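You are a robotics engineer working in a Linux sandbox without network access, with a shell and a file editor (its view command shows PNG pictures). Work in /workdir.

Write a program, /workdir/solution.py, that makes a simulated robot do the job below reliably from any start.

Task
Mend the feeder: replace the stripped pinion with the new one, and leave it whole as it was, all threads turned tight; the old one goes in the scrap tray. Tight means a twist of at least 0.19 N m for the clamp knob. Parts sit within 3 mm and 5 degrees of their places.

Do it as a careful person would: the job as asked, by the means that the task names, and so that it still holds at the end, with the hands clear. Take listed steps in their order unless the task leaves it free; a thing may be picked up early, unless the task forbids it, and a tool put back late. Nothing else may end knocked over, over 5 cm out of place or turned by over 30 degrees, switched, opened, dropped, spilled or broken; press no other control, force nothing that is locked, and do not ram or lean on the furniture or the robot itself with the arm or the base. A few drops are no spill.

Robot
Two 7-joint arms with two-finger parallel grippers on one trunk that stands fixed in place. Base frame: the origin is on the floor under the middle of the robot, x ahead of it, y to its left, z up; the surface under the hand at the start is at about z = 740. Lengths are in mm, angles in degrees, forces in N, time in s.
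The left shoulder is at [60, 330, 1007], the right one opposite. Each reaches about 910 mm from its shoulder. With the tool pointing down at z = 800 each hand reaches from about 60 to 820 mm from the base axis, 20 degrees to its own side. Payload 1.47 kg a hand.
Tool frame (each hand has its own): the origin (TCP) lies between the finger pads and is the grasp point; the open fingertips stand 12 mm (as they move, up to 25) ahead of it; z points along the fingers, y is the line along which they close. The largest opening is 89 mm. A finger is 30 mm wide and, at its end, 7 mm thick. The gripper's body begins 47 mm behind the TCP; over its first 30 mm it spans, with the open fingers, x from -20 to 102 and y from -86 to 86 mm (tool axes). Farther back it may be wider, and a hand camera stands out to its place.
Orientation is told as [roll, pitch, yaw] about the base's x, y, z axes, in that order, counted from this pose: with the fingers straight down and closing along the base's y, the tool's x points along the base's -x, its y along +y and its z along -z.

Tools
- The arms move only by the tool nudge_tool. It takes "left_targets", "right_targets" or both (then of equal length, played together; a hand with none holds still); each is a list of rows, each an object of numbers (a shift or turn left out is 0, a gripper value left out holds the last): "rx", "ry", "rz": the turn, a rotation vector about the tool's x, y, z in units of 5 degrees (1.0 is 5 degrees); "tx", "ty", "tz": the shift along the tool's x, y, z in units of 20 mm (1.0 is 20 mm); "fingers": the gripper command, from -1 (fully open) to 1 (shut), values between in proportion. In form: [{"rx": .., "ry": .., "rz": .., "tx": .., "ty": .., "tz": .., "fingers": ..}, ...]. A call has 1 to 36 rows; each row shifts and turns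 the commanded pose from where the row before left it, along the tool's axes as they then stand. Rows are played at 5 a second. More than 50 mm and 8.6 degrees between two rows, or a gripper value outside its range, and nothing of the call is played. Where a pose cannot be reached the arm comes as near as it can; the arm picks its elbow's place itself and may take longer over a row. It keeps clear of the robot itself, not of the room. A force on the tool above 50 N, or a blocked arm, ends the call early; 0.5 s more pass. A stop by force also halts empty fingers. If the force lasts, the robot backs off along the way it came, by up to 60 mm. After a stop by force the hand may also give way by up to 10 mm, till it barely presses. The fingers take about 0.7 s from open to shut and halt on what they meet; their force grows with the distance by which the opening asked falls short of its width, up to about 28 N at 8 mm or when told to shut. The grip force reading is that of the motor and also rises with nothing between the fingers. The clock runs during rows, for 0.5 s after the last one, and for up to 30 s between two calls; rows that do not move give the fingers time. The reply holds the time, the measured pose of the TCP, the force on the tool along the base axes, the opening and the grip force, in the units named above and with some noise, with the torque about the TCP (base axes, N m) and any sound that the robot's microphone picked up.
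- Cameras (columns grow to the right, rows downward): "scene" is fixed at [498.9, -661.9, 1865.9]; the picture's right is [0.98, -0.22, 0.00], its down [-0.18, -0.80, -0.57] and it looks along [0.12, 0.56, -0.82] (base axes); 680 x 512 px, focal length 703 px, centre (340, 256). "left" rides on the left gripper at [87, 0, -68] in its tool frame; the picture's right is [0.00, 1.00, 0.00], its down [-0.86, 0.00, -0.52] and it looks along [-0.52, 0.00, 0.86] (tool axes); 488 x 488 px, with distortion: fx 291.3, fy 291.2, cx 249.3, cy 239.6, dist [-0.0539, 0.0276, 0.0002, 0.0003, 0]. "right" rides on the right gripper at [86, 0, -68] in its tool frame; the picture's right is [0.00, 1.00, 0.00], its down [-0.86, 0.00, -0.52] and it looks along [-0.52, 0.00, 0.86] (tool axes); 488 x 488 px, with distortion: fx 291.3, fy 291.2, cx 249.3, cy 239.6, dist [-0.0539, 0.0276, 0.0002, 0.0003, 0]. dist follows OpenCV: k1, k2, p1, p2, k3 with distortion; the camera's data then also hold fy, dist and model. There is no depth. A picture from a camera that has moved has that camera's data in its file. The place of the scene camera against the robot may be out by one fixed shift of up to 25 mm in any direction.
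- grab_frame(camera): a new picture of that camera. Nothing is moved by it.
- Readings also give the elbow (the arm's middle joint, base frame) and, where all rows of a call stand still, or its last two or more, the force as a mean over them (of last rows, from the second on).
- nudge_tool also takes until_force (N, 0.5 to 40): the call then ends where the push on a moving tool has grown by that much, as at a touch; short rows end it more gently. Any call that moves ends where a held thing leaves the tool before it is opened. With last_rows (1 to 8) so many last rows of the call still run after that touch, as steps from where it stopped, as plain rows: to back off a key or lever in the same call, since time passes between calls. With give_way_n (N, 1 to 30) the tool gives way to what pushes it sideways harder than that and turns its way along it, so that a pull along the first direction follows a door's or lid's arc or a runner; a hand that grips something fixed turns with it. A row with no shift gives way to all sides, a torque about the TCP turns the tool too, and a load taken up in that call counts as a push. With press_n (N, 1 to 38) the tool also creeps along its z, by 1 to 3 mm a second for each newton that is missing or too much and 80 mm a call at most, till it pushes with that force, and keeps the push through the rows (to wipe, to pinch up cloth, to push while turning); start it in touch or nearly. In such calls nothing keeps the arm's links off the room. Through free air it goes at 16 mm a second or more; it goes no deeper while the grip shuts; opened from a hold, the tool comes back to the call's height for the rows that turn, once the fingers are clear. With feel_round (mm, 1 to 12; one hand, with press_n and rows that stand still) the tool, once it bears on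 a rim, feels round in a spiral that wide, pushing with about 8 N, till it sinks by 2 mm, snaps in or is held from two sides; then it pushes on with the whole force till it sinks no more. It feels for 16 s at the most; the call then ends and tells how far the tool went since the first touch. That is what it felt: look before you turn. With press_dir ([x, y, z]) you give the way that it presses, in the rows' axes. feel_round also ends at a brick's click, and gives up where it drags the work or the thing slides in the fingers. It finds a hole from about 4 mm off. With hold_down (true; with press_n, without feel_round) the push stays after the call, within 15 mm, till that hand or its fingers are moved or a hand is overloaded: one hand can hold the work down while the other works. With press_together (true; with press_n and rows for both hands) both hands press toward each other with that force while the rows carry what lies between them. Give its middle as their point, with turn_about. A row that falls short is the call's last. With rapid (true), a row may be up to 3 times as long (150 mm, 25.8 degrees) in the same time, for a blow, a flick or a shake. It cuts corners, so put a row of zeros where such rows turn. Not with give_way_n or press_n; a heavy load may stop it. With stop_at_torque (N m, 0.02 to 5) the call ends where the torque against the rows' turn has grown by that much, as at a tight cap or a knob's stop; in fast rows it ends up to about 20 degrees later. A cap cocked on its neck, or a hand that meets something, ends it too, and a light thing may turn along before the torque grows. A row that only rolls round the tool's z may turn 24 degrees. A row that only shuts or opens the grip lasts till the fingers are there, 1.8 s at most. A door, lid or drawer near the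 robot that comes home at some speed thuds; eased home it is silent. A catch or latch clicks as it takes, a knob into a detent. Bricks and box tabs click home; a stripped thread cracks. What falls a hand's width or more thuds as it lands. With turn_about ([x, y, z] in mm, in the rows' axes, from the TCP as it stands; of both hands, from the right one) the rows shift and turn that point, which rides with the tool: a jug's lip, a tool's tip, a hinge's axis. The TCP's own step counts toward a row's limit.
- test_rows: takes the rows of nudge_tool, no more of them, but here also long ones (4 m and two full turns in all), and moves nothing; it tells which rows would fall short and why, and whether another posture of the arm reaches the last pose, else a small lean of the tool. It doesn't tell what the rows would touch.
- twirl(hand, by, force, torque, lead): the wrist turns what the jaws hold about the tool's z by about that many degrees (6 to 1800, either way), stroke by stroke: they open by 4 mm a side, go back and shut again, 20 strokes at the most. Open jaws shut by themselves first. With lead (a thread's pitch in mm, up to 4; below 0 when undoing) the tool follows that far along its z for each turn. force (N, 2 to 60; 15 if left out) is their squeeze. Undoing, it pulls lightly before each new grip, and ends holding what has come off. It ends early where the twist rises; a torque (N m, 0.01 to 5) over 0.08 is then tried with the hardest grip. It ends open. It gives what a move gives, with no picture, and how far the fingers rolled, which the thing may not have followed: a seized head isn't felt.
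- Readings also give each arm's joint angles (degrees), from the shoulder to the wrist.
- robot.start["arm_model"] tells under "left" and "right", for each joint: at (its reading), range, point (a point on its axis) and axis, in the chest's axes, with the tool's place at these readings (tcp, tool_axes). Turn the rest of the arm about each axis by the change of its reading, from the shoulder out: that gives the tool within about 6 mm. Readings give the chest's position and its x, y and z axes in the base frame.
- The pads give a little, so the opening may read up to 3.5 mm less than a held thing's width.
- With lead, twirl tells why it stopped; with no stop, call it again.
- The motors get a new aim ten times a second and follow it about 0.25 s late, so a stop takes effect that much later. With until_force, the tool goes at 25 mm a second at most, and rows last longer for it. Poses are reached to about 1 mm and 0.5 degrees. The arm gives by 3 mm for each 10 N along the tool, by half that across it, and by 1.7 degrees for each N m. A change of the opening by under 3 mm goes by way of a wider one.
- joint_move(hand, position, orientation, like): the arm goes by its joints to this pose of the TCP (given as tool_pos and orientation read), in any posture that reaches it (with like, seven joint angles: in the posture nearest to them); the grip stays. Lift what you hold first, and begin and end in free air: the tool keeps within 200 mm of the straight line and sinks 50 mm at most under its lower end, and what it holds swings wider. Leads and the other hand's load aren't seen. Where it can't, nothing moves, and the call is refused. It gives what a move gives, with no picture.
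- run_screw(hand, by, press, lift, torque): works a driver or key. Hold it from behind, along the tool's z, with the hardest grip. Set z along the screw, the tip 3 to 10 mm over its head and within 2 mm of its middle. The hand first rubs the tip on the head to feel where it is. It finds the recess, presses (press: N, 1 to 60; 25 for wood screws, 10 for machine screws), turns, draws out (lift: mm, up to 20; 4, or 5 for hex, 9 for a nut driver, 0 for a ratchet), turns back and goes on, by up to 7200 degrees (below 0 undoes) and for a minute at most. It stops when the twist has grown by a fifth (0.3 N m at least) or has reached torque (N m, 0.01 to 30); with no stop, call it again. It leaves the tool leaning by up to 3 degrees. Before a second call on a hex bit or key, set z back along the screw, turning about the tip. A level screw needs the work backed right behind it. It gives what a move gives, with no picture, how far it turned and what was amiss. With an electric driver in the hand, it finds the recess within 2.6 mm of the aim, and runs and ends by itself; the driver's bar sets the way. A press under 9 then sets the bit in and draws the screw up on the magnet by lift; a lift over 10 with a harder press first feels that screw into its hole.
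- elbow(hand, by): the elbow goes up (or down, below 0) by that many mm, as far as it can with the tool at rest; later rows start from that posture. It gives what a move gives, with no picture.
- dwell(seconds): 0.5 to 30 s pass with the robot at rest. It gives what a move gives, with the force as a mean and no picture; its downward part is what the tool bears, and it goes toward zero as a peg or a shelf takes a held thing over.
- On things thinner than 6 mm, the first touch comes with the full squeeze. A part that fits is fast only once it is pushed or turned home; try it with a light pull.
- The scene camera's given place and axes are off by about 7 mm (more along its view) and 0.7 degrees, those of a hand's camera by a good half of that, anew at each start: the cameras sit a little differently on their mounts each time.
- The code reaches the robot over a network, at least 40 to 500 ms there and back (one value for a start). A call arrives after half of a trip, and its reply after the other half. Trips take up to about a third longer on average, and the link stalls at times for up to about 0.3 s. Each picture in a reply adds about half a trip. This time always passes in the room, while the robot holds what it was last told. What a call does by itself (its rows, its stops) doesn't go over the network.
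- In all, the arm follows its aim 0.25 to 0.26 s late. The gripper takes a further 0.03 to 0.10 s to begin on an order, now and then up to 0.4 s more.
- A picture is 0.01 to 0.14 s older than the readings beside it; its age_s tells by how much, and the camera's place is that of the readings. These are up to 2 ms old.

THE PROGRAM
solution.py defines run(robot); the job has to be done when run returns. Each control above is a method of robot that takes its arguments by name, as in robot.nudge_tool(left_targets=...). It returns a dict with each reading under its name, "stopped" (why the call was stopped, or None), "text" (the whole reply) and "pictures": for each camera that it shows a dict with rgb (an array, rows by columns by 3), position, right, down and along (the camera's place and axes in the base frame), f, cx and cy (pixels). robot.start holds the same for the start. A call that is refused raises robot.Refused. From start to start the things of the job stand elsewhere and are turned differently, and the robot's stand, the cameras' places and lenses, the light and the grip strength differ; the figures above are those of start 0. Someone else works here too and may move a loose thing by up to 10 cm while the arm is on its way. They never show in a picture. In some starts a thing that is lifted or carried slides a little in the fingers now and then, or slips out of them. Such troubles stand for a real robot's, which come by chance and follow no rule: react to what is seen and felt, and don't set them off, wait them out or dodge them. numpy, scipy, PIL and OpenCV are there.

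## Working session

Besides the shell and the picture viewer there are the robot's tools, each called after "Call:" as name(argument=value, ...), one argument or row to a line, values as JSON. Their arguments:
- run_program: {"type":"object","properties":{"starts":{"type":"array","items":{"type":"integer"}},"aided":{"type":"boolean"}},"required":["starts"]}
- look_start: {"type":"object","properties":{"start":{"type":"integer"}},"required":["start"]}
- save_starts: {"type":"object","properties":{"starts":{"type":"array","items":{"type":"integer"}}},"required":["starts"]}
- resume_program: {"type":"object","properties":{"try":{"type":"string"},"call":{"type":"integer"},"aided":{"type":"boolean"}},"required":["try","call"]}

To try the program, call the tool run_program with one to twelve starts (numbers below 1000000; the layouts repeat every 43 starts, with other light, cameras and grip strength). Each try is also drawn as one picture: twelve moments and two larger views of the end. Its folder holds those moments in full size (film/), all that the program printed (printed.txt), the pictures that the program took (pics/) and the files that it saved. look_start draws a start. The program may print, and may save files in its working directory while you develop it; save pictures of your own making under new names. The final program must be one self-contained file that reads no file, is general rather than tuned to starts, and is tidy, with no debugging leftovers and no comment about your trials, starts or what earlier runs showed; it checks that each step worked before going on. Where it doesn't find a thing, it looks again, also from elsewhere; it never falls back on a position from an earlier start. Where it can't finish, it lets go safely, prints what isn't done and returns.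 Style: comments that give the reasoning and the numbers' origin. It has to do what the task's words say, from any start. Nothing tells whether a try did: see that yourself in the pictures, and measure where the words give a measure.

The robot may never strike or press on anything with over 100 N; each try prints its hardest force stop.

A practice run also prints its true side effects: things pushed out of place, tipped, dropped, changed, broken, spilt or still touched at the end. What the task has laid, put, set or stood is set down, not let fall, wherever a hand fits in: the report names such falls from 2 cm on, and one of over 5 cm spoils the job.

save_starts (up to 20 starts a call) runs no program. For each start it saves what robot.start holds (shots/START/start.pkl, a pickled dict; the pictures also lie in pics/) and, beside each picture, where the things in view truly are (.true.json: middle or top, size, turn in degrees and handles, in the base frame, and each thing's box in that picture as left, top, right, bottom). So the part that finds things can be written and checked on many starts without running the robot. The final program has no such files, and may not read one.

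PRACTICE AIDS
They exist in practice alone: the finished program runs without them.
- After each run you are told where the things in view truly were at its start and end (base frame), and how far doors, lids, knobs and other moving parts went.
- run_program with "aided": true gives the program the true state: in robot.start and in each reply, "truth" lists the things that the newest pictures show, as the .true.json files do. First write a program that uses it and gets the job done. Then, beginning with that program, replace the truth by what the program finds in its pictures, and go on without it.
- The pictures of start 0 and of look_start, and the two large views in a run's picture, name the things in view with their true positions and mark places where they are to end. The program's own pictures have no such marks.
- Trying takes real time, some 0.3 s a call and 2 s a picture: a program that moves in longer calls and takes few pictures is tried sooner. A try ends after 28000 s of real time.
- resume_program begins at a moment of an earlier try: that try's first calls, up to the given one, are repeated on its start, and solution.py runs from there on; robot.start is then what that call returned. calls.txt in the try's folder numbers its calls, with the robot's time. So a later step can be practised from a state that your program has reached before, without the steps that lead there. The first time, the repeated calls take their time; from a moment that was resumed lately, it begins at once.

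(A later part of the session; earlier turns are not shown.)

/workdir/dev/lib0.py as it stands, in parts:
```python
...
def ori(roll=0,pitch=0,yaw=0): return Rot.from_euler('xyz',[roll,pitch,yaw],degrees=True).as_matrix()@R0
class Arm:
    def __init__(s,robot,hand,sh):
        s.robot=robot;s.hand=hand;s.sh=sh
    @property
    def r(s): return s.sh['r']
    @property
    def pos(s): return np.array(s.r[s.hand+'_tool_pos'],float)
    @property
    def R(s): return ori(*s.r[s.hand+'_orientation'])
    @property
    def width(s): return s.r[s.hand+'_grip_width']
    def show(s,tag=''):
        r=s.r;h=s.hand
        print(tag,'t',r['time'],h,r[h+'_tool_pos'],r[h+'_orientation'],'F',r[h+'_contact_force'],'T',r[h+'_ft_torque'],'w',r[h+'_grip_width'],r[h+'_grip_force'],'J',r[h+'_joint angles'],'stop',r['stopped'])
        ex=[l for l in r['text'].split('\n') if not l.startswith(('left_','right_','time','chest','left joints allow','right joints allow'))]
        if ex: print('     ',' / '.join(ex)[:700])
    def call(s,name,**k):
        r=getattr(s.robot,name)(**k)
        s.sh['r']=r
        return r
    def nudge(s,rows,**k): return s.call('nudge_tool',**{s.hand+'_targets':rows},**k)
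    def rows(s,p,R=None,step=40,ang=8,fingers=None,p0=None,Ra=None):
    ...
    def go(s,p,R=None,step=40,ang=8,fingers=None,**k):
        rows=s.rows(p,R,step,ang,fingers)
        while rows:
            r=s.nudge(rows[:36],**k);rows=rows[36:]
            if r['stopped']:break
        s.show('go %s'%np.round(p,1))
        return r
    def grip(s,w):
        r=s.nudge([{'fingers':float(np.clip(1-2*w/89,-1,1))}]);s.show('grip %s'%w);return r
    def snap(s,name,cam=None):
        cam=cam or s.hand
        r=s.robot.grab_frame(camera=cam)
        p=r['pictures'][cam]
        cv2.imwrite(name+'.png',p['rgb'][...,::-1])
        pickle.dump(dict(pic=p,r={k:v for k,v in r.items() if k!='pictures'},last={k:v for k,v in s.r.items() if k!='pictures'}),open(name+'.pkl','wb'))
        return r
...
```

```bash
cd /workdir; d=$(ls -d runs/* | tail -1); cat $d/printed.txt | sed 's/ J \[[^]]*\]//'
```

```text
go [655 116 900] t 3.1 left [655.2, 116.9, 900.5] [0.0, -0.1, 89.9] F [-0.5, -0.5, 0.9] T [0.0, -0.03, 0.0] w 88.7 0.0 stop None
still [654.9 117.  900.9] [0.0, -0.1, 89.9] 4.2
still [654.9 117.  900.8] [0.0, -0.1, 89.9] 5.3
still [654.9 117.  900.9] [0.0, -0.1, 89.9] 6.4
tx.5 [654.7 115.8 901. ] [0.0, -0.1, 89.9] 7.3
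tx.5 [654.8 116.  901. ] [0.0, -0.1, 89.9] 8.2
tx.5 [655.6 114.5 900.8] [0.0, -0.1, 89.9] 9.1
tx.5 [654.6 114.7 900.9] [0.0, -0.1, 89.9] 10.0
-tx.5 [654.6 114.8 900.8] [0.0, -0.1, 89.9] 10.9
-tx.5 [654.8 116.1 900. ] [0.0, -0.1, 89.9] 11.8
-tx.5 [654.8 116.  900. ] [0.0, -0.1, 89.9] 12.7
-tx.5 [654.8 116.  900. ] [0.0, -0.1, 89.9] 13.6
ty.5 [654. 116. 900.] [0.0, -0.1, 89.9] 14.4
ty.5 [654.  116.1 899.9] [0.0, -0.1, 89.9] 15.3
ty.5 [652.8 116.5 900.1] [0.0, -0.1, 89.9] 16.2
ty.5 [651.7 115.4 899.7] [0.0, -0.1, 89.9] 17.1
-ty.5 [652.7 115.3 899.9] [0.0, -0.1, 89.9] 18.0
-ty.5 [653.8 115.1 899.9] [0.0, -0.1, 89.9] 18.9
-ty.5 [653.7 115.2 899. ] [0.0, -0.1, 89.9] 19.8
-ty.5 [653.8 115.2 900.2] [0.0, -0.1, 89.9] 20.7
dwell [653.8 115.2 900.1] [0.0, -0.1, 89.9] 24.4
grip 0 t 25.9 left [653.8, 115.2, 900.1] [0.0, -0.1, 89.9] F [0.0, 0.0, 0.0] T [0.01, 0.02, -0.03] w 0.0 22.7 stop None
grip 18 t 27.2 left [653.8, 115.2, 900.1] [0.0, -0.1, 89.9] F [-0.3, 0.2, 0.0] T [-0.03, 0.02, -0.02] w 18.1 0.0 stop None
grip 26 t 28.6 left [653.8, 115.2, 900.1] [0.0, -0.1, 89.9] F [-0.4, 1.0, 0.1] T [-0.02, 0.01, 0.02] w 26.0 0.0 stop None
grip 40 t 30.0 left [653.8, 115.2, 900.1] [0.0, -0.1, 89.9] F [0.2, 0.3, -0.2] T [0.04, 0.02, 0.0] w 40.2 0.1 stop None
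go [655 116 870] t 31.8 left [654.1, 117.3, 869.7] [0.1, -0.1, 89.9] F [-0.1, 0.9, 1.0] T [-0.01, 0.0, 0.0] w 40.2 0.1 stop None
go [655 116 858] t 33.1 left [655.9, 116.0, 858.3] [0.0, -0.1, 89.9] F [-0.6, -0.7, 0.3] T [-0.05, 0.05, 0.03] w 40.2 0.1 stop None
go [655 116 850] t 34.7 left [655.0, 115.8, 849.6] [0.1, 0.4, 90.4] F [0.0, 0.5, 0.6] T [0.0, 0.02, 0.01] w 40.2 0.0 stop None
go [655 116 890] t 36.6 left [654.6, 115.4, 891.1] [-0.2, -0.1, 90.0] F [0.7, -0.1, -0.7] T [0.01, 0.0, 0.01] w 40.2 0.0 stop None
grip 0 t 38.0 left [654.5, 115.3, 891.1] [-0.2, -0.1, 90.0] F [-0.1, -0.3, -0.4] T [-0.01, 0.0, 0.01] w 0.0 23.0 stop None
go [655 116 860] t 42.2 left [656.2, 115.9, 875.4] [-0.1, -0.1, 90.0] F [-0.2, -0.3, 1.1] T [-0.02, 0.01, -0.02] w 0.0 22.2 stop stopped in row 18 (left hand): the force on the tool changed by as much as was asked; the commanded pose now lies on the row's line, as far along as the tool got
      stopped in row 18 (left hand): the force on the tool changed by as much as was asked; the commanded pose now lies on the row's line, as far along as the tool got
go [655 116 885] t 43.1 left [654.5, 117.1, 884.4] [-0.1, 0.0, 89.9] F [-0.3, 0.0, 0.3] T [0.02, -0.02, 0.01] w 0.0 23.0 stop None
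grip 10 t 44.2 left [654.6, 117.1, 884.6] [-0.2, -0.1, 90.0] F [-0.5, 0.3, -0.1] T [0.0, -0.03, 0.01] w 10.0 0.0 stop None
go [655 116 860] t 47.1 left [654.7, 115.5, 875.9] [0.3, -0.2, 90.0] F [-0.7, 0.2, 0.0] T [0.01, 0.0, -0.02] w 10.0 0.1 stop stopped in row 11 (left hand): the force on the tool changed by as much as was asked; the commanded pose now lies on the row's line, as far along as the tool got
      stopped in row 11 (left hand): the force on the tool changed by as much as was asked; the commanded pose now lies on the row's line, as far along as the tool got
go [655 116 885] t 48.0 left [654.0, 115.9, 884.4] [-0.2, 0.0, 89.9] F [-0.9, 0.1, -0.7] T [0.0, 0.0, -0.05] w 10.0 0.1 stop None
grip 18 t 49.1 left [654.1, 115.9, 884.4] [-0.2, 0.0, 90.0] F [0.9, 0.5, -1.0] T [0.0, 0.01, -0.01] w 17.9 0.0 stop None
go [655 116 860] t 52.2 left [654.9, 116.7, 876.1] [-0.2, 0.0, 90.0] F [0.0, 0.8, 1.3] T [0.01, 0.0, -0.03] w 17.9 0.1 stop stopped in row 12 (left hand): the force on the tool changed by as much as was asked; the commanded pose now lies on the row's line, as far along as the tool got
      stopped in row 12 (left hand): the force on the tool changed by as much as was asked; the commanded pose now lies on the row's line, as far along as the tool got
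go [655 116 885] t 53.2 left [654.8, 115.7, 883.8] [0.3, 0.3, 89.9] F [-0.5, 0.2, 0.0] T [0.02, -0.02, 0.0] w 17.9 0.1 stop None
go [500 200 885] t 55.1 left [499.0, 200.5, 885.3] [-0.1, 0.0, 89.9] F [0.3, 0.7, 0.4] T [-0.01, -0.01, 0.0] w 17.9 0.1 stop None
go [500 200 775] t 56.4 left [501.3, 199.6, 774.4] [0.1, -0.1, 89.9] F [0.3, -1.5, 0.0] T [0.01, 0.03, 0.0] w 17.9 0.1 stop None
grip 0 t 57.4 left [501.0, 199.3, 774.3] [0.0, -0.1, 89.9] F [0.6, -0.1, 0.4] T [0.03, 0.01, 0.0] w 0.2 22.5 stop None
go [500 200 745] t 60.6 left [501.3, 199.0, 764.4] [0.1, -0.1, 89.9] F [0.2, -0.6, 0.9] T [0.0, -0.01, 0.01] w 0.2 22.6 stop stopped in row 13 (left hand): the force on the tool changed by as much as was asked; the commanded pose now lies on the row's line, as far along as the tool got
      stopped in row 13 (left hand): the force on the tool changed by as much as was asked; the commanded pose now lies on the row's line, as far along as the tool got
go [500 200 772] t 61.5 left [500.3, 200.6, 771.4] [0.0, -0.1, 89.9] F [0.1, 0.5, 0.3] T [0.02, 0.02, 0.0] w 0.2 22.5 stop None
grip 18 t 62.8 left [500.3, 200.7, 771.2] [0.1, -0.1, 90.4] F [-0.5, -0.7, -0.5] T [0.02, 0.0, 0.03] w 18.0 0.1 stop None
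go [500 200 745] t 65.2 left [500.3, 199.7, 765.2] [0.1, -0.1, 90.4] F [-0.8, -0.1, -0.2] T [-0.02, 0.02, 0.0] w 18.0 0.0 stop stopped in row 8 (left hand): the force on the tool changed by as much as was asked; the commanded pose now lies on the row's line, as far along as the tool got
      stopped in row 8 (left hand): the force on the tool changed by as much as was asked; the commanded pose now lies on the row's line, as far along as the tool got
go [500 200 772] t 66.1 left [499.1, 200.2, 771.4] [0.0, -0.1, 89.9] F [-0.1, -0.6, -0.7] T [0.04, 0.01, 0.0] w 18.0 0.1 stop None
grip 26 t 67.2 left [499.1, 200.0, 771.5] [-0.4, 0.0, 89.9] F [-0.1, 0.4, -0.6] T [0.01, 0.02, 0.0] w 25.7 0.0 stop None
go [500 200 745] t 69.8 left [499.7, 200.8, 765.2] [-0.4, 0.0, 89.9] F [-0.4, -0.3, 0.2] T [-0.02, 0.02, 0.0] w 25.7 0.2 stop stopped in row 10 (left hand): the force on the tool changed by as much as was asked; the commanded pose now lies on the row's line, as far along as the tool got
      stopped in row 10 (left hand): the force on the tool changed by as much as was asked; the commanded pose now lies on the row's line, as far along as the tool got
go [500 200 772] t 70.7 left [499.4, 199.5, 771.3] [0.0, -0.1, 89.9] F [-0.1, 0.1, 0.5] T [0.03, 0.01, 0.0] w 25.7 0.0 stop None
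grip 34 t 71.8 left [499.4, 199.4, 771.3] [0.0, -0.1, 89.9] F [-0.2, -0.5, -0.3] T [-0.02, 0.02, -0.01] w 33.8 0.0 stop None
go [500 200 745] t 74.5 left [498.9, 199.7, 764.9] [0.1, -0.1, 89.9] F [-0.8, 0.0, 0.3] T [-0.01, 0.0, -0.01] w 33.8 0.0 stop stopped in row 10 (left hand): the force on the tool changed by as much as was asked; the commanded pose now lies on the row's line, as far along as the tool got
      stopped in row 10 (left hand): the force on the tool changed by as much as was asked; the commanded pose now lies on the row's line, as far along as the tool got
go [500 200 772] t 75.3 left [501.0, 200.6, 771.2] [0.1, -0.1, 89.8] F [1.2, 0.1, -0.7] T [-0.03, -0.04, 0.0] w 33.8 0.1 stop None
grip 45 t 76.4 left [501.1, 200.5, 772.0] [0.1, 0.2, 89.9] F [-0.1, -0.6, -1.3] T [0.02, 0.01, 0.03] w 44.8 0.1 stop None
go [500 200 745] t 79.3 left [501.8, 199.5, 763.7] [0.1, 0.2, 89.9] F [-0.6, -0.1, 0.5] T [0.02, -0.02, 0.01] w 44.8 0.0 stop stopped in row 11 (left hand): the force on the tool changed by as much as was asked; the commanded pose now lies on the row's line, as far along as the tool got
      stopped in row 11 (left hand): the force on the tool changed by as much as was asked; the commanded pose now lies on the row's line, as far along as the tool got
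go [500 200 772] t 80.4 left [499.0, 201.1, 771.4] [0.1, 0.2, 89.8] F [-0.5, 0.2, 0.4] T [0.01, 0.02, -0.01] w 44.8 0.0 stop None
grip 60 t 81.5 left [499.1, 201.1, 771.4] [0.0, -0.3, 89.8] F [0.3, 1.1, -0.7] T [-0.03, 0.02, 0.01] w 60.0 0.0 stop None
go [500 200 745] t 84.7 left [498.3, 200.1, 761.3] [0.0, -0.3, 89.8] F [0.6, -0.6, 0.9] T [0.0, -0.05, 0.01] w 60.0 0.1 stop stopped in row 13 (left hand): the force on the tool changed by as much as was asked; the commanded pose now lies on the row's line, as far along as the tool got
      stopped in row 13 (left hand): the force on the tool changed by as much as was asked; the commanded pose now lies on the row's line, as far along as the tool got
go [500 200 772] t 85.8 left [500.1, 200.5, 772.1] [0.1, 0.2, 90.3] F [-0.6, -0.2, 0.4] T [-0.01, 0.03, 0.02] w 60.0 0.1 stop None
```

```bash
cd /workdir; python3 - <<'E'
s=open('dev/lib0.py').read()
s=s.replace("'J',r[h+'_joint angles'],'stop',r['stopped'])","'J7',r[h+'_joint angles'][6])")
s=s.replace("    def grip(s,w):","""    def settle(s,p,R=None,tol=0.4,n=10):
        p=np.array(p,float);R=s.R if R is None else R
        for i in range(n):
            e=p-s.pos
            if np.linalg.norm(e[:2])<tol and abs(e[2])<0.7: break
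            s.nudge(s.rows(s.pos+0.6*e,s.R@Rot.from_rotvec(0.4*Rot.from_matrix(s.R.T@R).as_rotvec()).as_matrix()))
        print('settle',i,np.round(s.pos-p,1))
    def tr(s,name,cam=None):
        r=s.snap(name,cam)
        print('  TRUTH',name,[(t['name'],t['centre'],t['yaw'],t['tilt']) for t in r['truth'] if 'centre' in t and any(k in t['name'] for k in('pinion','knob','bridge'))])
        return r['truth']
    def grip(s,w):""")
open('dev/lib0.py','w').write(s)
E
cat dev/lib0.py > solution.py; cat >> solution.py <<'E'
def run(robot):
    sh={'r':robot.start};L=Arm(robot,'left',sh);Rr=Arm(robot,'right',sh)
    Y=ori(0,0,90)
    L.go([655,116,900],Y,fingers=0.1)
    L.go([655,116,870.5],Y,step=10);L.settle([655,116,870.5],Y)
    L.tr('a0')
    for i in range(8):
        r=L.call('twirl',hand='left',by=-180,force=30,lead=-1.0);L.show('twirl')
        L.tr('b%d'%i)
        if L.r['left_grip_force']>5: break
    L.go(L.pos+[0,0,40],step=5)
    L.tr('c0');L.tr('c1','scene')
    print('#'*3000)
E
```

```text
(no output)
```

Call:
run_program(
  starts=[0],
  aided=true,
)

```text
start 0: the program ran to its end; ended at 211 s after 32 calls; force stops 0; side effects: none; picture: runs/006_start0/film.png
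truly, at the start (base frame, mm): new pinion middle [538.0, 52.0, 753.0], turned 97.0 degrees; gear bridge middle [655.0, 50.0, 836.0], turned -90.0 degrees; clamp knob middle [655.0, 116.0, 843.0], turned -90.0 degrees; clamp knob middle [655.0, -16.0, 843.0], turned -90.0 degrees; stripped pinion middle [655.0, 80.0, 811.0], turned -90.0 degrees; scrap tray top [579.0, -123.0, 744.0], turned -110.0 degrees; scrap tray middle [579.0, -123.0, 755.0], turned -110.0 degrees; yellow relay middle [605.0, 445.0, 753.0], turned -84.0 degrees; pad packet middle [725.0, 310.0, 751.0], turned -100.0 degrees; clip packet middle [685.0, -410.0, 751.0], turned -1.0 degrees
truly, at the end (base frame, mm): new pinion middle [538.0, 52.0, 753.0], turned 97.0 degrees; gear bridge middle [655.0, 50.0, 836.0], turned -90.0 degrees; clamp knob middle [655.0, 116.0, 847.0], turned -91.0 degrees; clamp knob middle [655.0, -16.0, 843.0], turned -90.0 degrees; stripped pinion middle [655.0, 80.0, 811.0], turned -90.0 degrees; scrap tray top [579.0, -123.0, 744.0], turned -110.0 degrees; pad packet middle [725.0, 310.0, 751.0], turned -100.0 degrees; scrap tray middle [579.0, -123.0, 755.0], turned -110.0 degrees; leaflet middle [928.0, 1.0, 873.0], turned -73.0 degrees; yellow relay middle [605.0, 445.0, 753.0], turned -84.0 degrees; fan cover middle [740.0, 495.0, 752.0], turned -88.0 degrees; clip packet middle [685.0, -410.0, 751.0], turned -1.0 degrees
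################################################################################################################################################################################################################################################################################################################################################################################################################################################################################################################################################################################################################################################################################################################################################################################################################################################################################################################################################################################################################################################################################################################################################################################################################################################################################################################################################################################################################################################################################################################################################################################################################################################################################################################################################################################################################################################################################################################################################################################################################################################################################################################################################################################################################################################################################################################################################################################################################################################################################################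###################################################################################################
```

```bash
cd /workdir; d=$(ls -d runs/* | tail -1); cat $d/printed.txt | grep -v '^###'
```

```text
go [655 116 900] t 3.2 left [655.0, 116.7, 900.7] [0.0, -0.2, 89.9] F [-0.3, -0.8, 1.2] T [0.03, -0.01, 0.0] w 39.7 0.0 J7 -87.1
go [655.  116.  870.5] t 4.7 left [655.3, 116.1, 869.4] [0.1, -0.1, 89.9] F [-0.1, 0.6, -0.5] T [0.01, 0.0, 0.03] w 39.7 0.0 J7 -88.4
settle 9 [ 0.5 -0.9 -0.6]
  TRUTH a0 [('new pinion', [538.0, 52.0, 753.0], 97.0, 0), ('gear bridge', [655.0, 50.0, 836.0], -90.0, 0), ('clamp knob', [655.0, 116.0, 843.0], -90.0, 0), ('clamp knob', [655.0, -16.0, 843.0], -90.0, 0), ('stripped pinion', [655.0, 80.0, 811.0], -90.0, 0)]
twirl t 25.2 left [654.9, 117.5, 871.0] [0.0, -0.1, -90.1] F [-0.5, 0.0, -0.2] T [-0.01, 0.0, -0.03] w 37.8 0.0 J7 84.1
      fingers rolled: -180.0 / strokes: 2
  TRUTH b0 [('new pinion', [538.0, 52.0, 753.0], 97.0, 0), ('gear bridge', [655.0, 50.0, 836.0], -90.0, 0), ('clamp knob', [655.0, 116.0, 843.0], 90.0, 0), ('clamp knob', [655.0, -16.0, 843.0], -90.0, 0), ('stripped pinion', [655.0, 80.0, 811.0], -90.0, 0)]
twirl t 43.8 left [654.6, 115.4, 871.0] [-0.1, -0.1, -29.9] F [-0.1, -0.4, -0.2] T [0.02, 0.02, 0.02] w 37.7 0.0 J7 145.1
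      fingers rolled: -180.0 / strokes: 2
  TRUTH b1 [('new pinion', [538.0, 52.0, 753.0], 97.0, 0), ('gear bridge', [655.0, 50.0, 836.0], -90.0, 0), ('clamp knob', [655.0, 116.0, 844.0], -90.0, 0), ('clamp knob', [655.0, -16.0, 843.0], -90.0, 0), ('stripped pinion', [655.0, 80.0, 811.0], -90.0, 0)]
twirl t 72.6 left [654.6, 115.2, 871.5] [0.4, -0.3, -30.4] F [0.2, 0.3, 0.4] T [-0.02, 0.0, 0.01] w 38.3 0.0 J7 148.3
      fingers rolled: -180.0 / strokes: 3
  TRUTH b2 [('new pinion', [538.0, 52.0, 753.0], 97.0, 0), ('gear bridge', [655.0, 50.0, 836.0], -90.0, 0), ('clamp knob', [655.0, 116.0, 844.0], 90.0, 0), ('clamp knob', [655.0, -16.0, 843.0], -90.0, 0), ('stripped pinion', [655.0, 80.0, 811.0], -90.0, 0)]
twirl t 101.2 left [654.7, 116.0, 872.5] [0.6, -0.3, -30.5] F [0.1, -0.6, 0.5] T [-0.01, 0.02, 0.03] w 38.3 0.1 J7 151.2
      fingers rolled: -180.0 / strokes: 3
  TRUTH b3 [('new pinion', [538.0, 52.0, 753.0], 97.0, 0), ('gear bridge', [655.0, 50.0, 836.0], -90.0, 0), ('clamp knob', [655.0, 116.0, 845.0], -90.0, 0), ('clamp knob', [655.0, -16.0, 843.0], -90.0, 0), ('stripped pinion', [655.0, 80.0, 811.0], -90.0, 0)]
twirl t 129.9 left [655.0, 116.7, 872.9] [0.4, -0.4, -30.5] F [-0.1, -0.9, 0.0] T [-0.03, 0.03, 0.01] w 38.3 0.1 J7 153.3
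      fingers rolled: -180.0 / strokes: 3
  TRUTH b4 [('new pinion', [538.0, 52.0, 753.0], 97.0, 0), ('gear bridge', [655.0, 50.0, 836.0], -90.0, 0), ('clamp knob', [655.0, 116.0, 845.0], 90.0, 0), ('clamp knob', [655.0, -16.0, 843.0], -90.0, 0), ('stripped pinion', [655.0, 80.0, 811.0], -90.0, 0)]
twirl t 159.1 left [655.6, 115.7, 873.7] [0.6, -0.3, -30.4] F [0.1, 0.1, -0.8] T [0.02, 0.0, -0.01] w 38.3 0.1 J7 155.5
      fingers rolled: -180.0 / strokes: 3
  TRUTH b5 [('new pinion', [538.0, 52.0, 753.0], 97.0, 0), ('gear bridge', [655.0, 50.0, 836.0], -90.0, 0), ('clamp knob', [655.0, 116.0, 846.0], -90.0, 0), ('clamp knob', [655.0, -16.0, 843.0], -90.0, 0), ('stripped pinion', [655.0, 80.0, 811.0], -90.0, 0)]
twirl t 187.9 left [654.8, 116.0, 874.2] [0.7, 0.0, -30.6] F [0.1, 0.3, 0.5] T [0.0, 0.05, 0.0] w 39.1 0.2 J7 156.8
      fingers rolled: -180.0 / strokes: 3
  TRUTH b6 [('new pinion', [538.0, 52.0, 753.0], 97.0, 0), ('gear bridge', [655.0, 50.0, 836.0], -90.0, 0), ('clamp knob', [655.0, 116.0, 846.0], 90.0, 0), ('clamp knob', [655.0, -16.0, 843.0], -90.0, 0), ('stripped pinion', [655.0, 80.0, 811.0], -90.0, 0)]
twirl t 207.8 left [654.5, 116.3, 874.5] [0.4, 0.0, -30.6] F [0.6, -0.7, -0.4] T [0.02, -0.02, -0.01] w 38.4 0.0 J7 157.6
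      fingers rolled: -180.0 / strokes: 2
  TRUTH b7 [('new pinion', [538.0, 52.0, 753.0], 97.0, 0), ('gear bridge', [655.0, 50.0, 836.0], -90.0, 0), ('clamp knob', [655.0, 116.0, 847.0], -91.0, 0), ('clamp knob', [655.0, -16.0, 843.0], -90.0, 0), ('stripped pinion', [655.0, 80.0, 811.0], -90.0, 0)]
go [654.5 116.3 914.5] t 210.4 left [655.4, 117.8, 915.0] [0.4, -0.1, -30.6] F [0.4, 0.2, 0.7] T [0.02, -0.01, -0.02] w 38.4 0.1 J7 158.4
  TRUTH c0 [('new pinion', [538.0, 52.0, 753.0], 97.0, 0), ('gear bridge', [655.0, 50.0, 836.0], -90.0, 0), ('clamp knob', [655.0, 116.0, 847.0], -91.0, 0), ('clamp knob', [655.0, -16.0, 843.0], -90.0, 0), ('stripped pinion', [655.0, 80.0, 811.0], -90.0, 0)]
  TRUTH c1 [('new pinion', [538.0, 52.0, 753.0], 97.0, 0), ('gear bridge', [655.0, 50.0, 836.0], -90.0, 0), ('clamp knob', [655.0, 116.0, 847.0], -91.0, 0), ('clamp knob', [655.0, -16.0, 843.0], -90.0, 0), ('stripped pinion', [655.0, 80.0, 811.0], -90.0, 0)]
```

```bash
cd /workdir; tail -6 runs/006_start0/calls.txt; cat >> dev/lib0.py <<'E'
import builtins
def print(*a):
    with open('log.txt','a') as f: builtins.print(*a,file=f)
E
cat dev/lib0.py > solution.py; cat >> solution.py <<'E'
def run(robot):
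    sh={'r':robot.start};L=Arm(robot,'left',sh);Rr=Arm(robot,'right',sh)
    L.nudge([{}])
    Y=ori(0,0,90)
    for i in range(3):
        r=L.call('twirl',hand='left',by=-1800,force=30,lead=-1.0);L.show('twirl')
        L.tr('b%d'%i)
        if L.r['left_grip_force']>5: break
    print({k:v for k,v in r.items() if k not in('text','truth','pictures')})
    L.go(L.pos+[0,0,30],step=3,until_force=8)
    L.tr('c0');L.tr('c1','scene')
    L.go([500,200,900],ori(0,0,30))
    L.go([500,200,790],ori(0,0,30),step=20)
    L.go([500,200,765],step=1,until_force=3)
    L.grip(40);L.go([500,200,820]);L.tr('c2')
    L.go([500,200,900],Y)
    L.go([655,-16,900],Y)
    L.go([655,-16,870.5],Y,step=10);L.settle([655,-16,870.5],Y)
    for i in range(3):
        r=L.call('twirl',hand='left',by=-1800,force=30,lead=-1.0);L.show('twirl')
        L.tr('d%d'%i)
        if L.r['left_grip_force']>5: break
    L.go(L.pos+[0,0,30],step=3,until_force=8)
    L.go([500,260,900],ori(0,0,30))
    L.go([500,260,790],ori(0,0,30),step=20)
    L.go([500,260,765],step=1,until_force=3)
    L.grip(40);L.go([500,260,820]);L.tr('e2')
    L.go([500,200,900],Y)
    L.go([655,50,900],Y);L.tr('e3')
E
```

```text
27 188.1 s grab_frame
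28 207.8 s twirl
29 208.0 s grab_frame
30 210.4 s nudge_tool
31 210.6 s grab_frame
32 210.9 s grab_frame
```

Call:
resume_program(
  try="runs/006_start0",
  call=28,
  aided=true,
)

```text
start 0: the program ran to its end; ended at 344 s after 39 calls; force stops 0; side effects: none; picture: runs/007_start0/film.png
truly, at the start (base frame, mm): new pinion middle [538.0, 52.0, 753.0], turned 97.0 degrees; gear bridge middle [655.0, 50.0, 836.0], turned -90.0 degrees; clamp knob middle [655.0, 116.0, 843.0], turned -90.0 degrees; clamp knob middle [655.0, -16.0, 843.0], turned -90.0 degrees; stripped pinion middle [655.0, 80.0, 811.0], turned -90.0 degrees; scrap tray top [579.0, -123.0, 744.0], turned -110.0 degrees; scrap tray middle [579.0, -123.0, 755.0], turned -110.0 degrees; yellow relay middle [605.0, 445.0, 753.0], turned -84.0 degrees; pad packet middle [725.0, 310.0, 751.0], turned -100.0 degrees; clip packet middle [685.0, -410.0, 751.0], turned -1.0 degrees
truly, at the end (base frame, mm): new pinion middle [538.0, 52.0, 753.0], turned 97.0 degrees; gear bridge middle [655.0, 50.0, 836.0], turned -90.0 degrees; clamp knob middle [492.0, 197.0, 748.0], turned 145.0 degrees; clamp knob middle [655.0, -16.0, 843.0], turned -90.0 degrees; stripped pinion middle [655.0, 80.0, 811.0], turned -90.0 degrees; scrap tray top [579.0, -123.0, 744.0], turned -110.0 degrees; yellow relay middle [605.0, 445.0, 753.0], turned -84.0 degrees; pad packet middle [725.0, 310.0, 751.0], turned -100.0 degrees; terminal block middle [605.0, 505.0, 751.0], turned -94.0 degrees; terminal block middle [605.0, 560.0, 751.0], turned -85.0 degrees; scrap tray middle [579.0, -123.0, 755.0], turned -110.0 degrees; fan cover middle [740.0, 495.0, 752.0], turned -88.0 degrees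; clip packet middle [685.0, -410.0, 751.0], turned -1.0 degrees
```

```bash
cd /workdir; d=$(ls -d runs/* | tail -1); cat $d/log.txt
```

```text
twirl t 280.8 left [656.2, 115.3, 880.8] [-0.5, 0.1, -30.3] F [-0.4, -0.2, -0.1] T [0.02, 0.01, 0.0] w 25.9 28.1 J7 159.9
      fingers rolled: -900.0 / strokes: 6 / stopped: it has come off its thread and is still held
  TRUTH b0 [('new pinion', [538.0, 52.0, 753.0], 97.0, 0), ('gear bridge', [655.0, 50.0, 836.0], -90.0, 0), ('clamp knob', [656.0, 116.0, 853.0], 87.0, 1), ('clamp knob', [655.0, -16.0, 843.0], -90.0, 0), ('stripped pinion', [655.0, 80.0, 811.0], -90.0, 0)]
{'stopped': 'it has come off its thread and is still held', 'time': 280.8, 'left_tool_pos': [656.2, 115.3, 880.8], 'left_orientation': [-0.5, 0.1, -30.3], 'left_contact_force': [-0.4, -0.2, -0.1], 'left_ft_torque': [0.02, 0.01, 0.0], 'left_grip_width': 25.9, 'left_grip_force': 28.1, 'left_joint angles': [37.0, 39.1, -24.5, 79.3, 17.3, 65.5, 159.9], 'left_elbow': [249.8, 214.3, 1204.6], 'right_tool_pos': [418.8, -197.5, 1043.6], 'right_orientation': [0.0, -0.1, 0.0], 'right_contact_force': [0.2, 0.6, 0.0], 'right_ft_torque': [0.01, 0.0, -0.01], 'right_grip_width': 88.7, 'right_grip_force': 0.0, 'right_joint angles': [81.1, -31.3, -48.0, 122.3, -23.1, 80.6, -138.5], 'right_elbow': [81.4, -459.2, 1275.0], 'chest position': [0.1, -0.1, 1006.9], 'chest axes': [[1.0, 0.0, 0.0], [0.0, 1.0, 0.0], [0.0, 0.0, 1.0]], 'fingers rolled': -900.0, 'strokes': 6}
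go [656.2 115.3 910.8] t 283.8 left [656.0, 116.8, 912.5] [-0.5, 0.0, -30.2] F [0.1, 0.2, -0.6] T [-0.01, 0.0, 0.01] w 25.9 28.2 J7 160.4
  TRUTH c0 [('new pinion', [538.0, 52.0, 753.0], 97.0, 0), ('gear bridge', [655.0, 50.0, 836.0], -90.0, 0), ('clamp knob', [656.0, 117.0, 885.0], 87.0, 1), ('clamp knob', [655.0, -16.0, 843.0], -90.0, 0), ('stripped pinion', [655.0, 80.0, 811.0], -90.0, 0)]
  TRUTH c1 [('new pinion', [538.0, 52.0, 753.0], 97.0, 0), ('gear bridge', [655.0, 50.0, 836.0], -90.0, 0), ('clamp knob', [655.0, 117.0, 885.0], 87.0, 0), ('clamp knob', [655.0, -16.0, 843.0], -90.0, 0), ('stripped pinion', [655.0, 80.0, 811.0], -90.0, 0)]
go [500 200 900] t 287.5 left [497.2, 199.6, 898.6] [0.0, 0.2, 30.0] F [-0.4, -0.4, 0.3] T [0.01, -0.01, 0.0] w 25.9 27.6 J7 175.2
go [500 200 790] t 289.4 left [496.8, 198.9, 867.2] [0.2, 0.1, 29.9] F [0.0, -0.1, 0.6] T [0.01, -0.01, 0.03] w 25.9 28.1 J7 175.5
      left hand out of reach, approached as far as the arm can: row 2 (row 2: joint 7 at its end (1 is at the shoulder); short by 3.0 mm and 0.0 degrees)
go [500 200 765] t 310.4 left [493.3, 196.7, 776.0] [0.9, 0.8, 27.9] F [1.0, 0.8, -0.4] T [0.01, -0.02, 0.0] w 25.9 27.9 J7 175.4
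      stopped in row 22 (left hand): the force on the tool changed by as much as was asked; the commanded pose now lies on the row's line, as far along as the tool got
grip 40 t 311.4 left [493.3, 196.7, 776.0] [0.9, 0.8, 27.9] F [-1.2, -0.1, -0.1] T [-0.01, 0.0, -0.02] w 39.5 0.2 J7 175.4
go [500 200 820] t 312.7 left [497.4, 200.6, 820.4] [0.9, 0.8, 27.9] F [0.0, 0.3, 0.2] T [-0.02, 0.0, 0.0] w 39.5 0.2 J7 174.9
  TRUTH c2 [('new pinion', [538.0, 52.0, 753.0], 97.0, 0), ('gear bridge', [655.0, 50.0, 836.0], -90.0, 0), ('clamp knob', [492.0, 197.0, 748.0], 145.0, 0), ('clamp knob', [655.0, -16.0, 843.0], -90.0, 0), ('stripped pinion', [655.0, 80.0, 811.0], -90.0, 0)]
go [500 200 900] t 313.9 left [497.4, 200.2, 821.3] [0.9, 0.8, 28.4] F [-0.6, -0.3, 0.2] T [0.01, 0.0, -0.02] w 39.5 0.1 J7 175.0
      left hand out of reach, approached as far as the arm can: row 1 (row 1: joint 7 at its end (1 is at the shoulder); short by 7.0 mm and 7.0 degrees)
go [655 -16 900] t 314.8 left [497.5, 200.1, 821.4] [0.9, 0.8, 28.4] F [-0.2, -0.3, 0.3] T [-0.01, 0.01, -0.02] w 39.5 0.0 J7 175.0
      left hand out of reach, approached as far as the arm can: row 1 (row 1: joint 7 at its end (1 is at the shoulder); short by 36.0 mm and 8.0 degrees)
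go [655.  -16.  870.5] t 315.7 left [497.5, 200.2, 821.4] [0.9, 0.8, 28.4] F [0.5, 0.6, 0.4] T [-0.01, -0.01, -0.02] w 39.5 0.1 J7 175.0
      left hand out of reach, approached as far as the arm can: row 1 (row 1: joint 7 at its end (1 is at the shoulder); short by 10.0 mm and 2.0 degrees)
settle 9 [-155.4  213.7  -48.5]
twirl t 327.1 left [499.6, 197.7, 822.0] [0.9, 0.8, 28.4] F [-0.6, 0.0, 0.0] T [0.01, -0.02, -0.01] w 0.2 22.9 J7 175.3
      fingers rolled: 0.0 / strokes: 0 / stopped: the jaws are shut, and hold nothing
  TRUTH d0 [('new pinion', [538.0, 52.0, 753.0], 97.0, 0), ('gear bridge', [655.0, 50.0, 836.0], -90.0, 0), ('clamp knob', [492.0, 197.0, 748.0], 145.0, 0), ('clamp knob', [655.0, -16.0, 843.0], -90.0, 0), ('stripped pinion', [655.0, 80.0, 811.0], -90.0, 0)]
go [499.6 197.7 852. ] t 330.1 left [500.4, 198.2, 851.9] [0.8, 0.8, 28.5] F [-0.1, 0.3, -0.3] T [0.03, -0.01, 0.01] w 0.2 22.7 J7 174.8
go [500 260 900] t 331.2 left [499.6, 259.5, 899.1] [-0.1, -0.1, 30.0] F [0.2, 0.4, 0.5] T [0.01, -0.02, 0.03] w 0.2 22.8 J7 167.1
go [500 260 790] t 333.1 left [499.7, 258.6, 790.5] [0.1, 0.1, 30.0] F [-0.3, 0.2, -0.3] T [0.01, -0.01, -0.01] w 0.2 22.4 J7 168.8
go [500 260 765] t 338.9 left [499.7, 260.3, 765.2] [0.1, 0.0, 30.1] F [0.5, -0.5, -0.1] T [-0.01, -0.04, -0.02] w 0.2 22.7 J7 168.9
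grip 40 t 340.2 left [499.7, 260.3, 765.2] [0.1, 0.0, 30.1] F [-0.4, 0.1, -0.6] T [0.01, 0.0, -0.02] w 39.7 0.1 J7 168.9
go [500 260 820] t 341.3 left [500.4, 261.8, 820.7] [0.1, 0.0, 30.1] F [-0.3, 0.2, -0.4] T [0.01, -0.06, 0.03] w 39.7 0.0 J7 168.1
  TRUTH e2 [('new pinion', [538.0, 52.0, 753.0], 97.0, 0), ('gear bridge', [655.0, 50.0, 836.0], -90.0, 0), ('clamp knob', [492.0, 197.0, 748.0], 145.0, 0), ('clamp knob', [655.0, -16.0, 843.0], -90.0, 0), ('stripped pinion', [655.0, 80.0, 811.0], -90.0, 0)]
go [500 200 900] t 342.7 left [500.4, 255.4, 831.3] [0.1, 0.0, 36.8] F [-0.3, -0.1, 0.1] T [-0.04, -0.03, 0.01] w 39.7 0.1 J7 175.4
      left hand out of reach, approached as far as the arm can: row 2 (row 2: joint 7 at its end (1 is at the shoulder); short by 13.0 mm and 8.0 degrees)
go [655  50 900] t 343.6 left [500.3, 255.3, 830.8] [0.1, 0.1, 36.8] F [-0.1, 0.2, 0.4] T [-0.01, -0.01, 0.01] w 39.7 0.0 J7 175.4
      left hand out of reach, approached as far as the arm can: row 1 (row 1: joint 7 at its end (1 is at the shoulder); short by 39.0 mm and 8.0 degrees)
  TRUTH e3 [('new pinion', [538.0, 52.0, 753.0], 97.0, 0), ('gear bridge', [655.0, 50.0, 836.0], -90.0, 0), ('clamp knob', [492.0, 197.0, 748.0], 145.0, 0), ('clamp knob', [655.0, -16.0, 843.0], -90.0, 0), ('stripped pinion', [655.0, 80.0, 811.0], -90.0, 0)]
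```

```bash
cd /workdir; tail -12 runs/007_start0/calls.txt | head -3; grep -n twirl runs/007_start0/calls.txt | tail -4; python3 - <<'E'
s=open('dev/lib0.py').read()
s=s.replace("    def grip(s,w):","""    @property
    def yaw(s):
        sg=1 if s.hand=='left' else -1
        est=sg*(s.r[s.hand+'_joint angles'][6]+175)
        return est+(s.r[s.hand+'_orientation'][2]-est+180)%360-180
    def goy(s,p,yaw,**k):
        y0=s.yaw;p0=s.pos;n=int(abs(yaw-y0)//150)+1
        for i in range(1,n+1): s.go(p0+(np.array(p)-p0)*i/n,ori(0,0,y0+(yaw-y0)*i/n),**k)
    def grip(s,w):""")
open('dev/lib0.py','w').write(s)
E
cat dev/lib0.py > solution.py; cat >> solution.py <<'E'
def run(robot):
    sh={'r':robot.start};L=Arm(robot,'left',sh);Rr=Arm(robot,'right',sh)
    L.nudge([{}])
    Y=ori(0,0,90)
    L.go(L.pos+[0,0,30],step=3,until_force=8)
    L.goy([500,200,900],90);L.tr('k0')
    L.go([500,200,790],Y,step=20)
    L.go([500,200,765],step=1,until_force=3)
    L.grip(40);L.go([500,200,800]);L.tr('c2')
    L.go([500,200,900],Y)
    L.go([655,-16,900],Y)
    L.go([655,-16,870.5],Y,step=10);L.settle([655,-16,870.5],Y)
    for i in range(3):
        r=L.call('twirl',hand='left',by=-1800,force=30,lead=-1.0);L.show('twirl')
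        L.tr('d%d'%i)
        if L.r['left_grip_force']>5: break
    L.go(L.pos+[0,0,30],step=3,until_force=8)
    L.goy([500,260,900],90)
    L.go([500,260,790],Y,step=20)
    L.go([500,260,765],step=1,until_force=3)
    L.grip(40);L.go([500,260,820]);L.tr('e2')
    L.go([500,200,900],Y)
    L.go([655,50,900],Y);L.tr('e3')
    L.goy([655,50,890],180);L.tr('e4')
    L.goy([620,50,890],180);L.tr('e5')
    L.goy([655,50,890],90)
    L.go([655,50,855],Y,step=5);L.settle([655,50,855],Y)
    L.grip(0);L.tr('f0')
    L.go(L.pos+[0,0,30],step=2,until_force=8);L.tr('f1')
    L.go([500,50,900],Y);L.tr('f2')
    L.go([430,50,790],Y,step=20)
    L.go([430,50,760],step=1,until_force=3)
    L.grip(40);L.go([430,50,820]);L.tr('f3')
    L.go([500,50,900],Y,fingers=-1)
    L.go([655,80,870],Y);L.tr('g0')
    L.go([655,150,865],Y);L.tr('g1')
    L.goy([655,80,865],180);L.tr('g2')
    L.goy([590,80,865],180);L.tr('g3')
    L.goy([640,50,880],20);L.tr('g4')
    L.go([640,80,865],ori(0,-30,20));L.tr('g5')
    L.tr('g6','scene')
E
```

```text
56 327.1 s twirl
57 327.2 s grab_frame
58 330.1 s nudge_tool
26:26 187.9 s twirl
28:28 207.8 s twirl
30:30 280.8 s twirl
56:56 327.1 s twirl
```

Call:
resume_program(
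  try="runs/007_start0",
  call=30,
  aided=true,
)

```text
start 0: the program ran to its end; ended at 562 s after 73 calls; force stops 0; side effects: none; picture: runs/008_start0/film.png
truly, at the start (base frame, mm): new pinion middle [538.0, 52.0, 753.0], turned 97.0 degrees; gear bridge middle [655.0, 50.0, 836.0], turned -90.0 degrees; clamp knob middle [655.0, 116.0, 843.0], turned -90.0 degrees; clamp knob middle [655.0, -16.0, 843.0], turned -90.0 degrees; stripped pinion middle [655.0, 80.0, 811.0], turned -90.0 degrees; scrap tray top [579.0, -123.0, 744.0], turned -110.0 degrees; scrap tray middle [579.0, -123.0, 755.0], turned -110.0 degrees; yellow relay middle [605.0, 445.0, 753.0], turned -84.0 degrees; pad packet middle [725.0, 310.0, 751.0], turned -100.0 degrees; clip packet middle [685.0, -410.0, 751.0], turned -1.0 degrees
truly, at the end (base frame, mm): new pinion middle [538.0, 52.0, 753.0], turned 97.0 degrees; gear bridge middle [432.0, 49.0, 748.0], turned -90.0 degrees; clamp knob middle [501.0, 201.0, 748.0], turned -153.0 degrees; clamp knob middle [499.0, 261.0, 748.0], turned 90.0 degrees; stripped pinion middle [655.0, 80.0, 811.0], turned -90.0 degrees; scrap tray top [579.0, -123.0, 744.0], turned -110.0 degrees; scrap tray middle [579.0, -123.0, 755.0], turned -110.0 degrees; pad packet middle [725.0, 310.0, 751.0], turned -100.0 degrees; leaflet middle [928.0, 1.0, 873.0], turned -73.0 degrees; yellow relay middle [605.0, 445.0, 753.0], turned -84.0 degrees; terminal block middle [605.0, 505.0, 751.0], turned -94.0 degrees; fan cover middle [740.0, 495.0, 752.0], turned -88.0 degrees; clip packet middle [685.0, -410.0, 751.0], turned -1.0 degrees
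```

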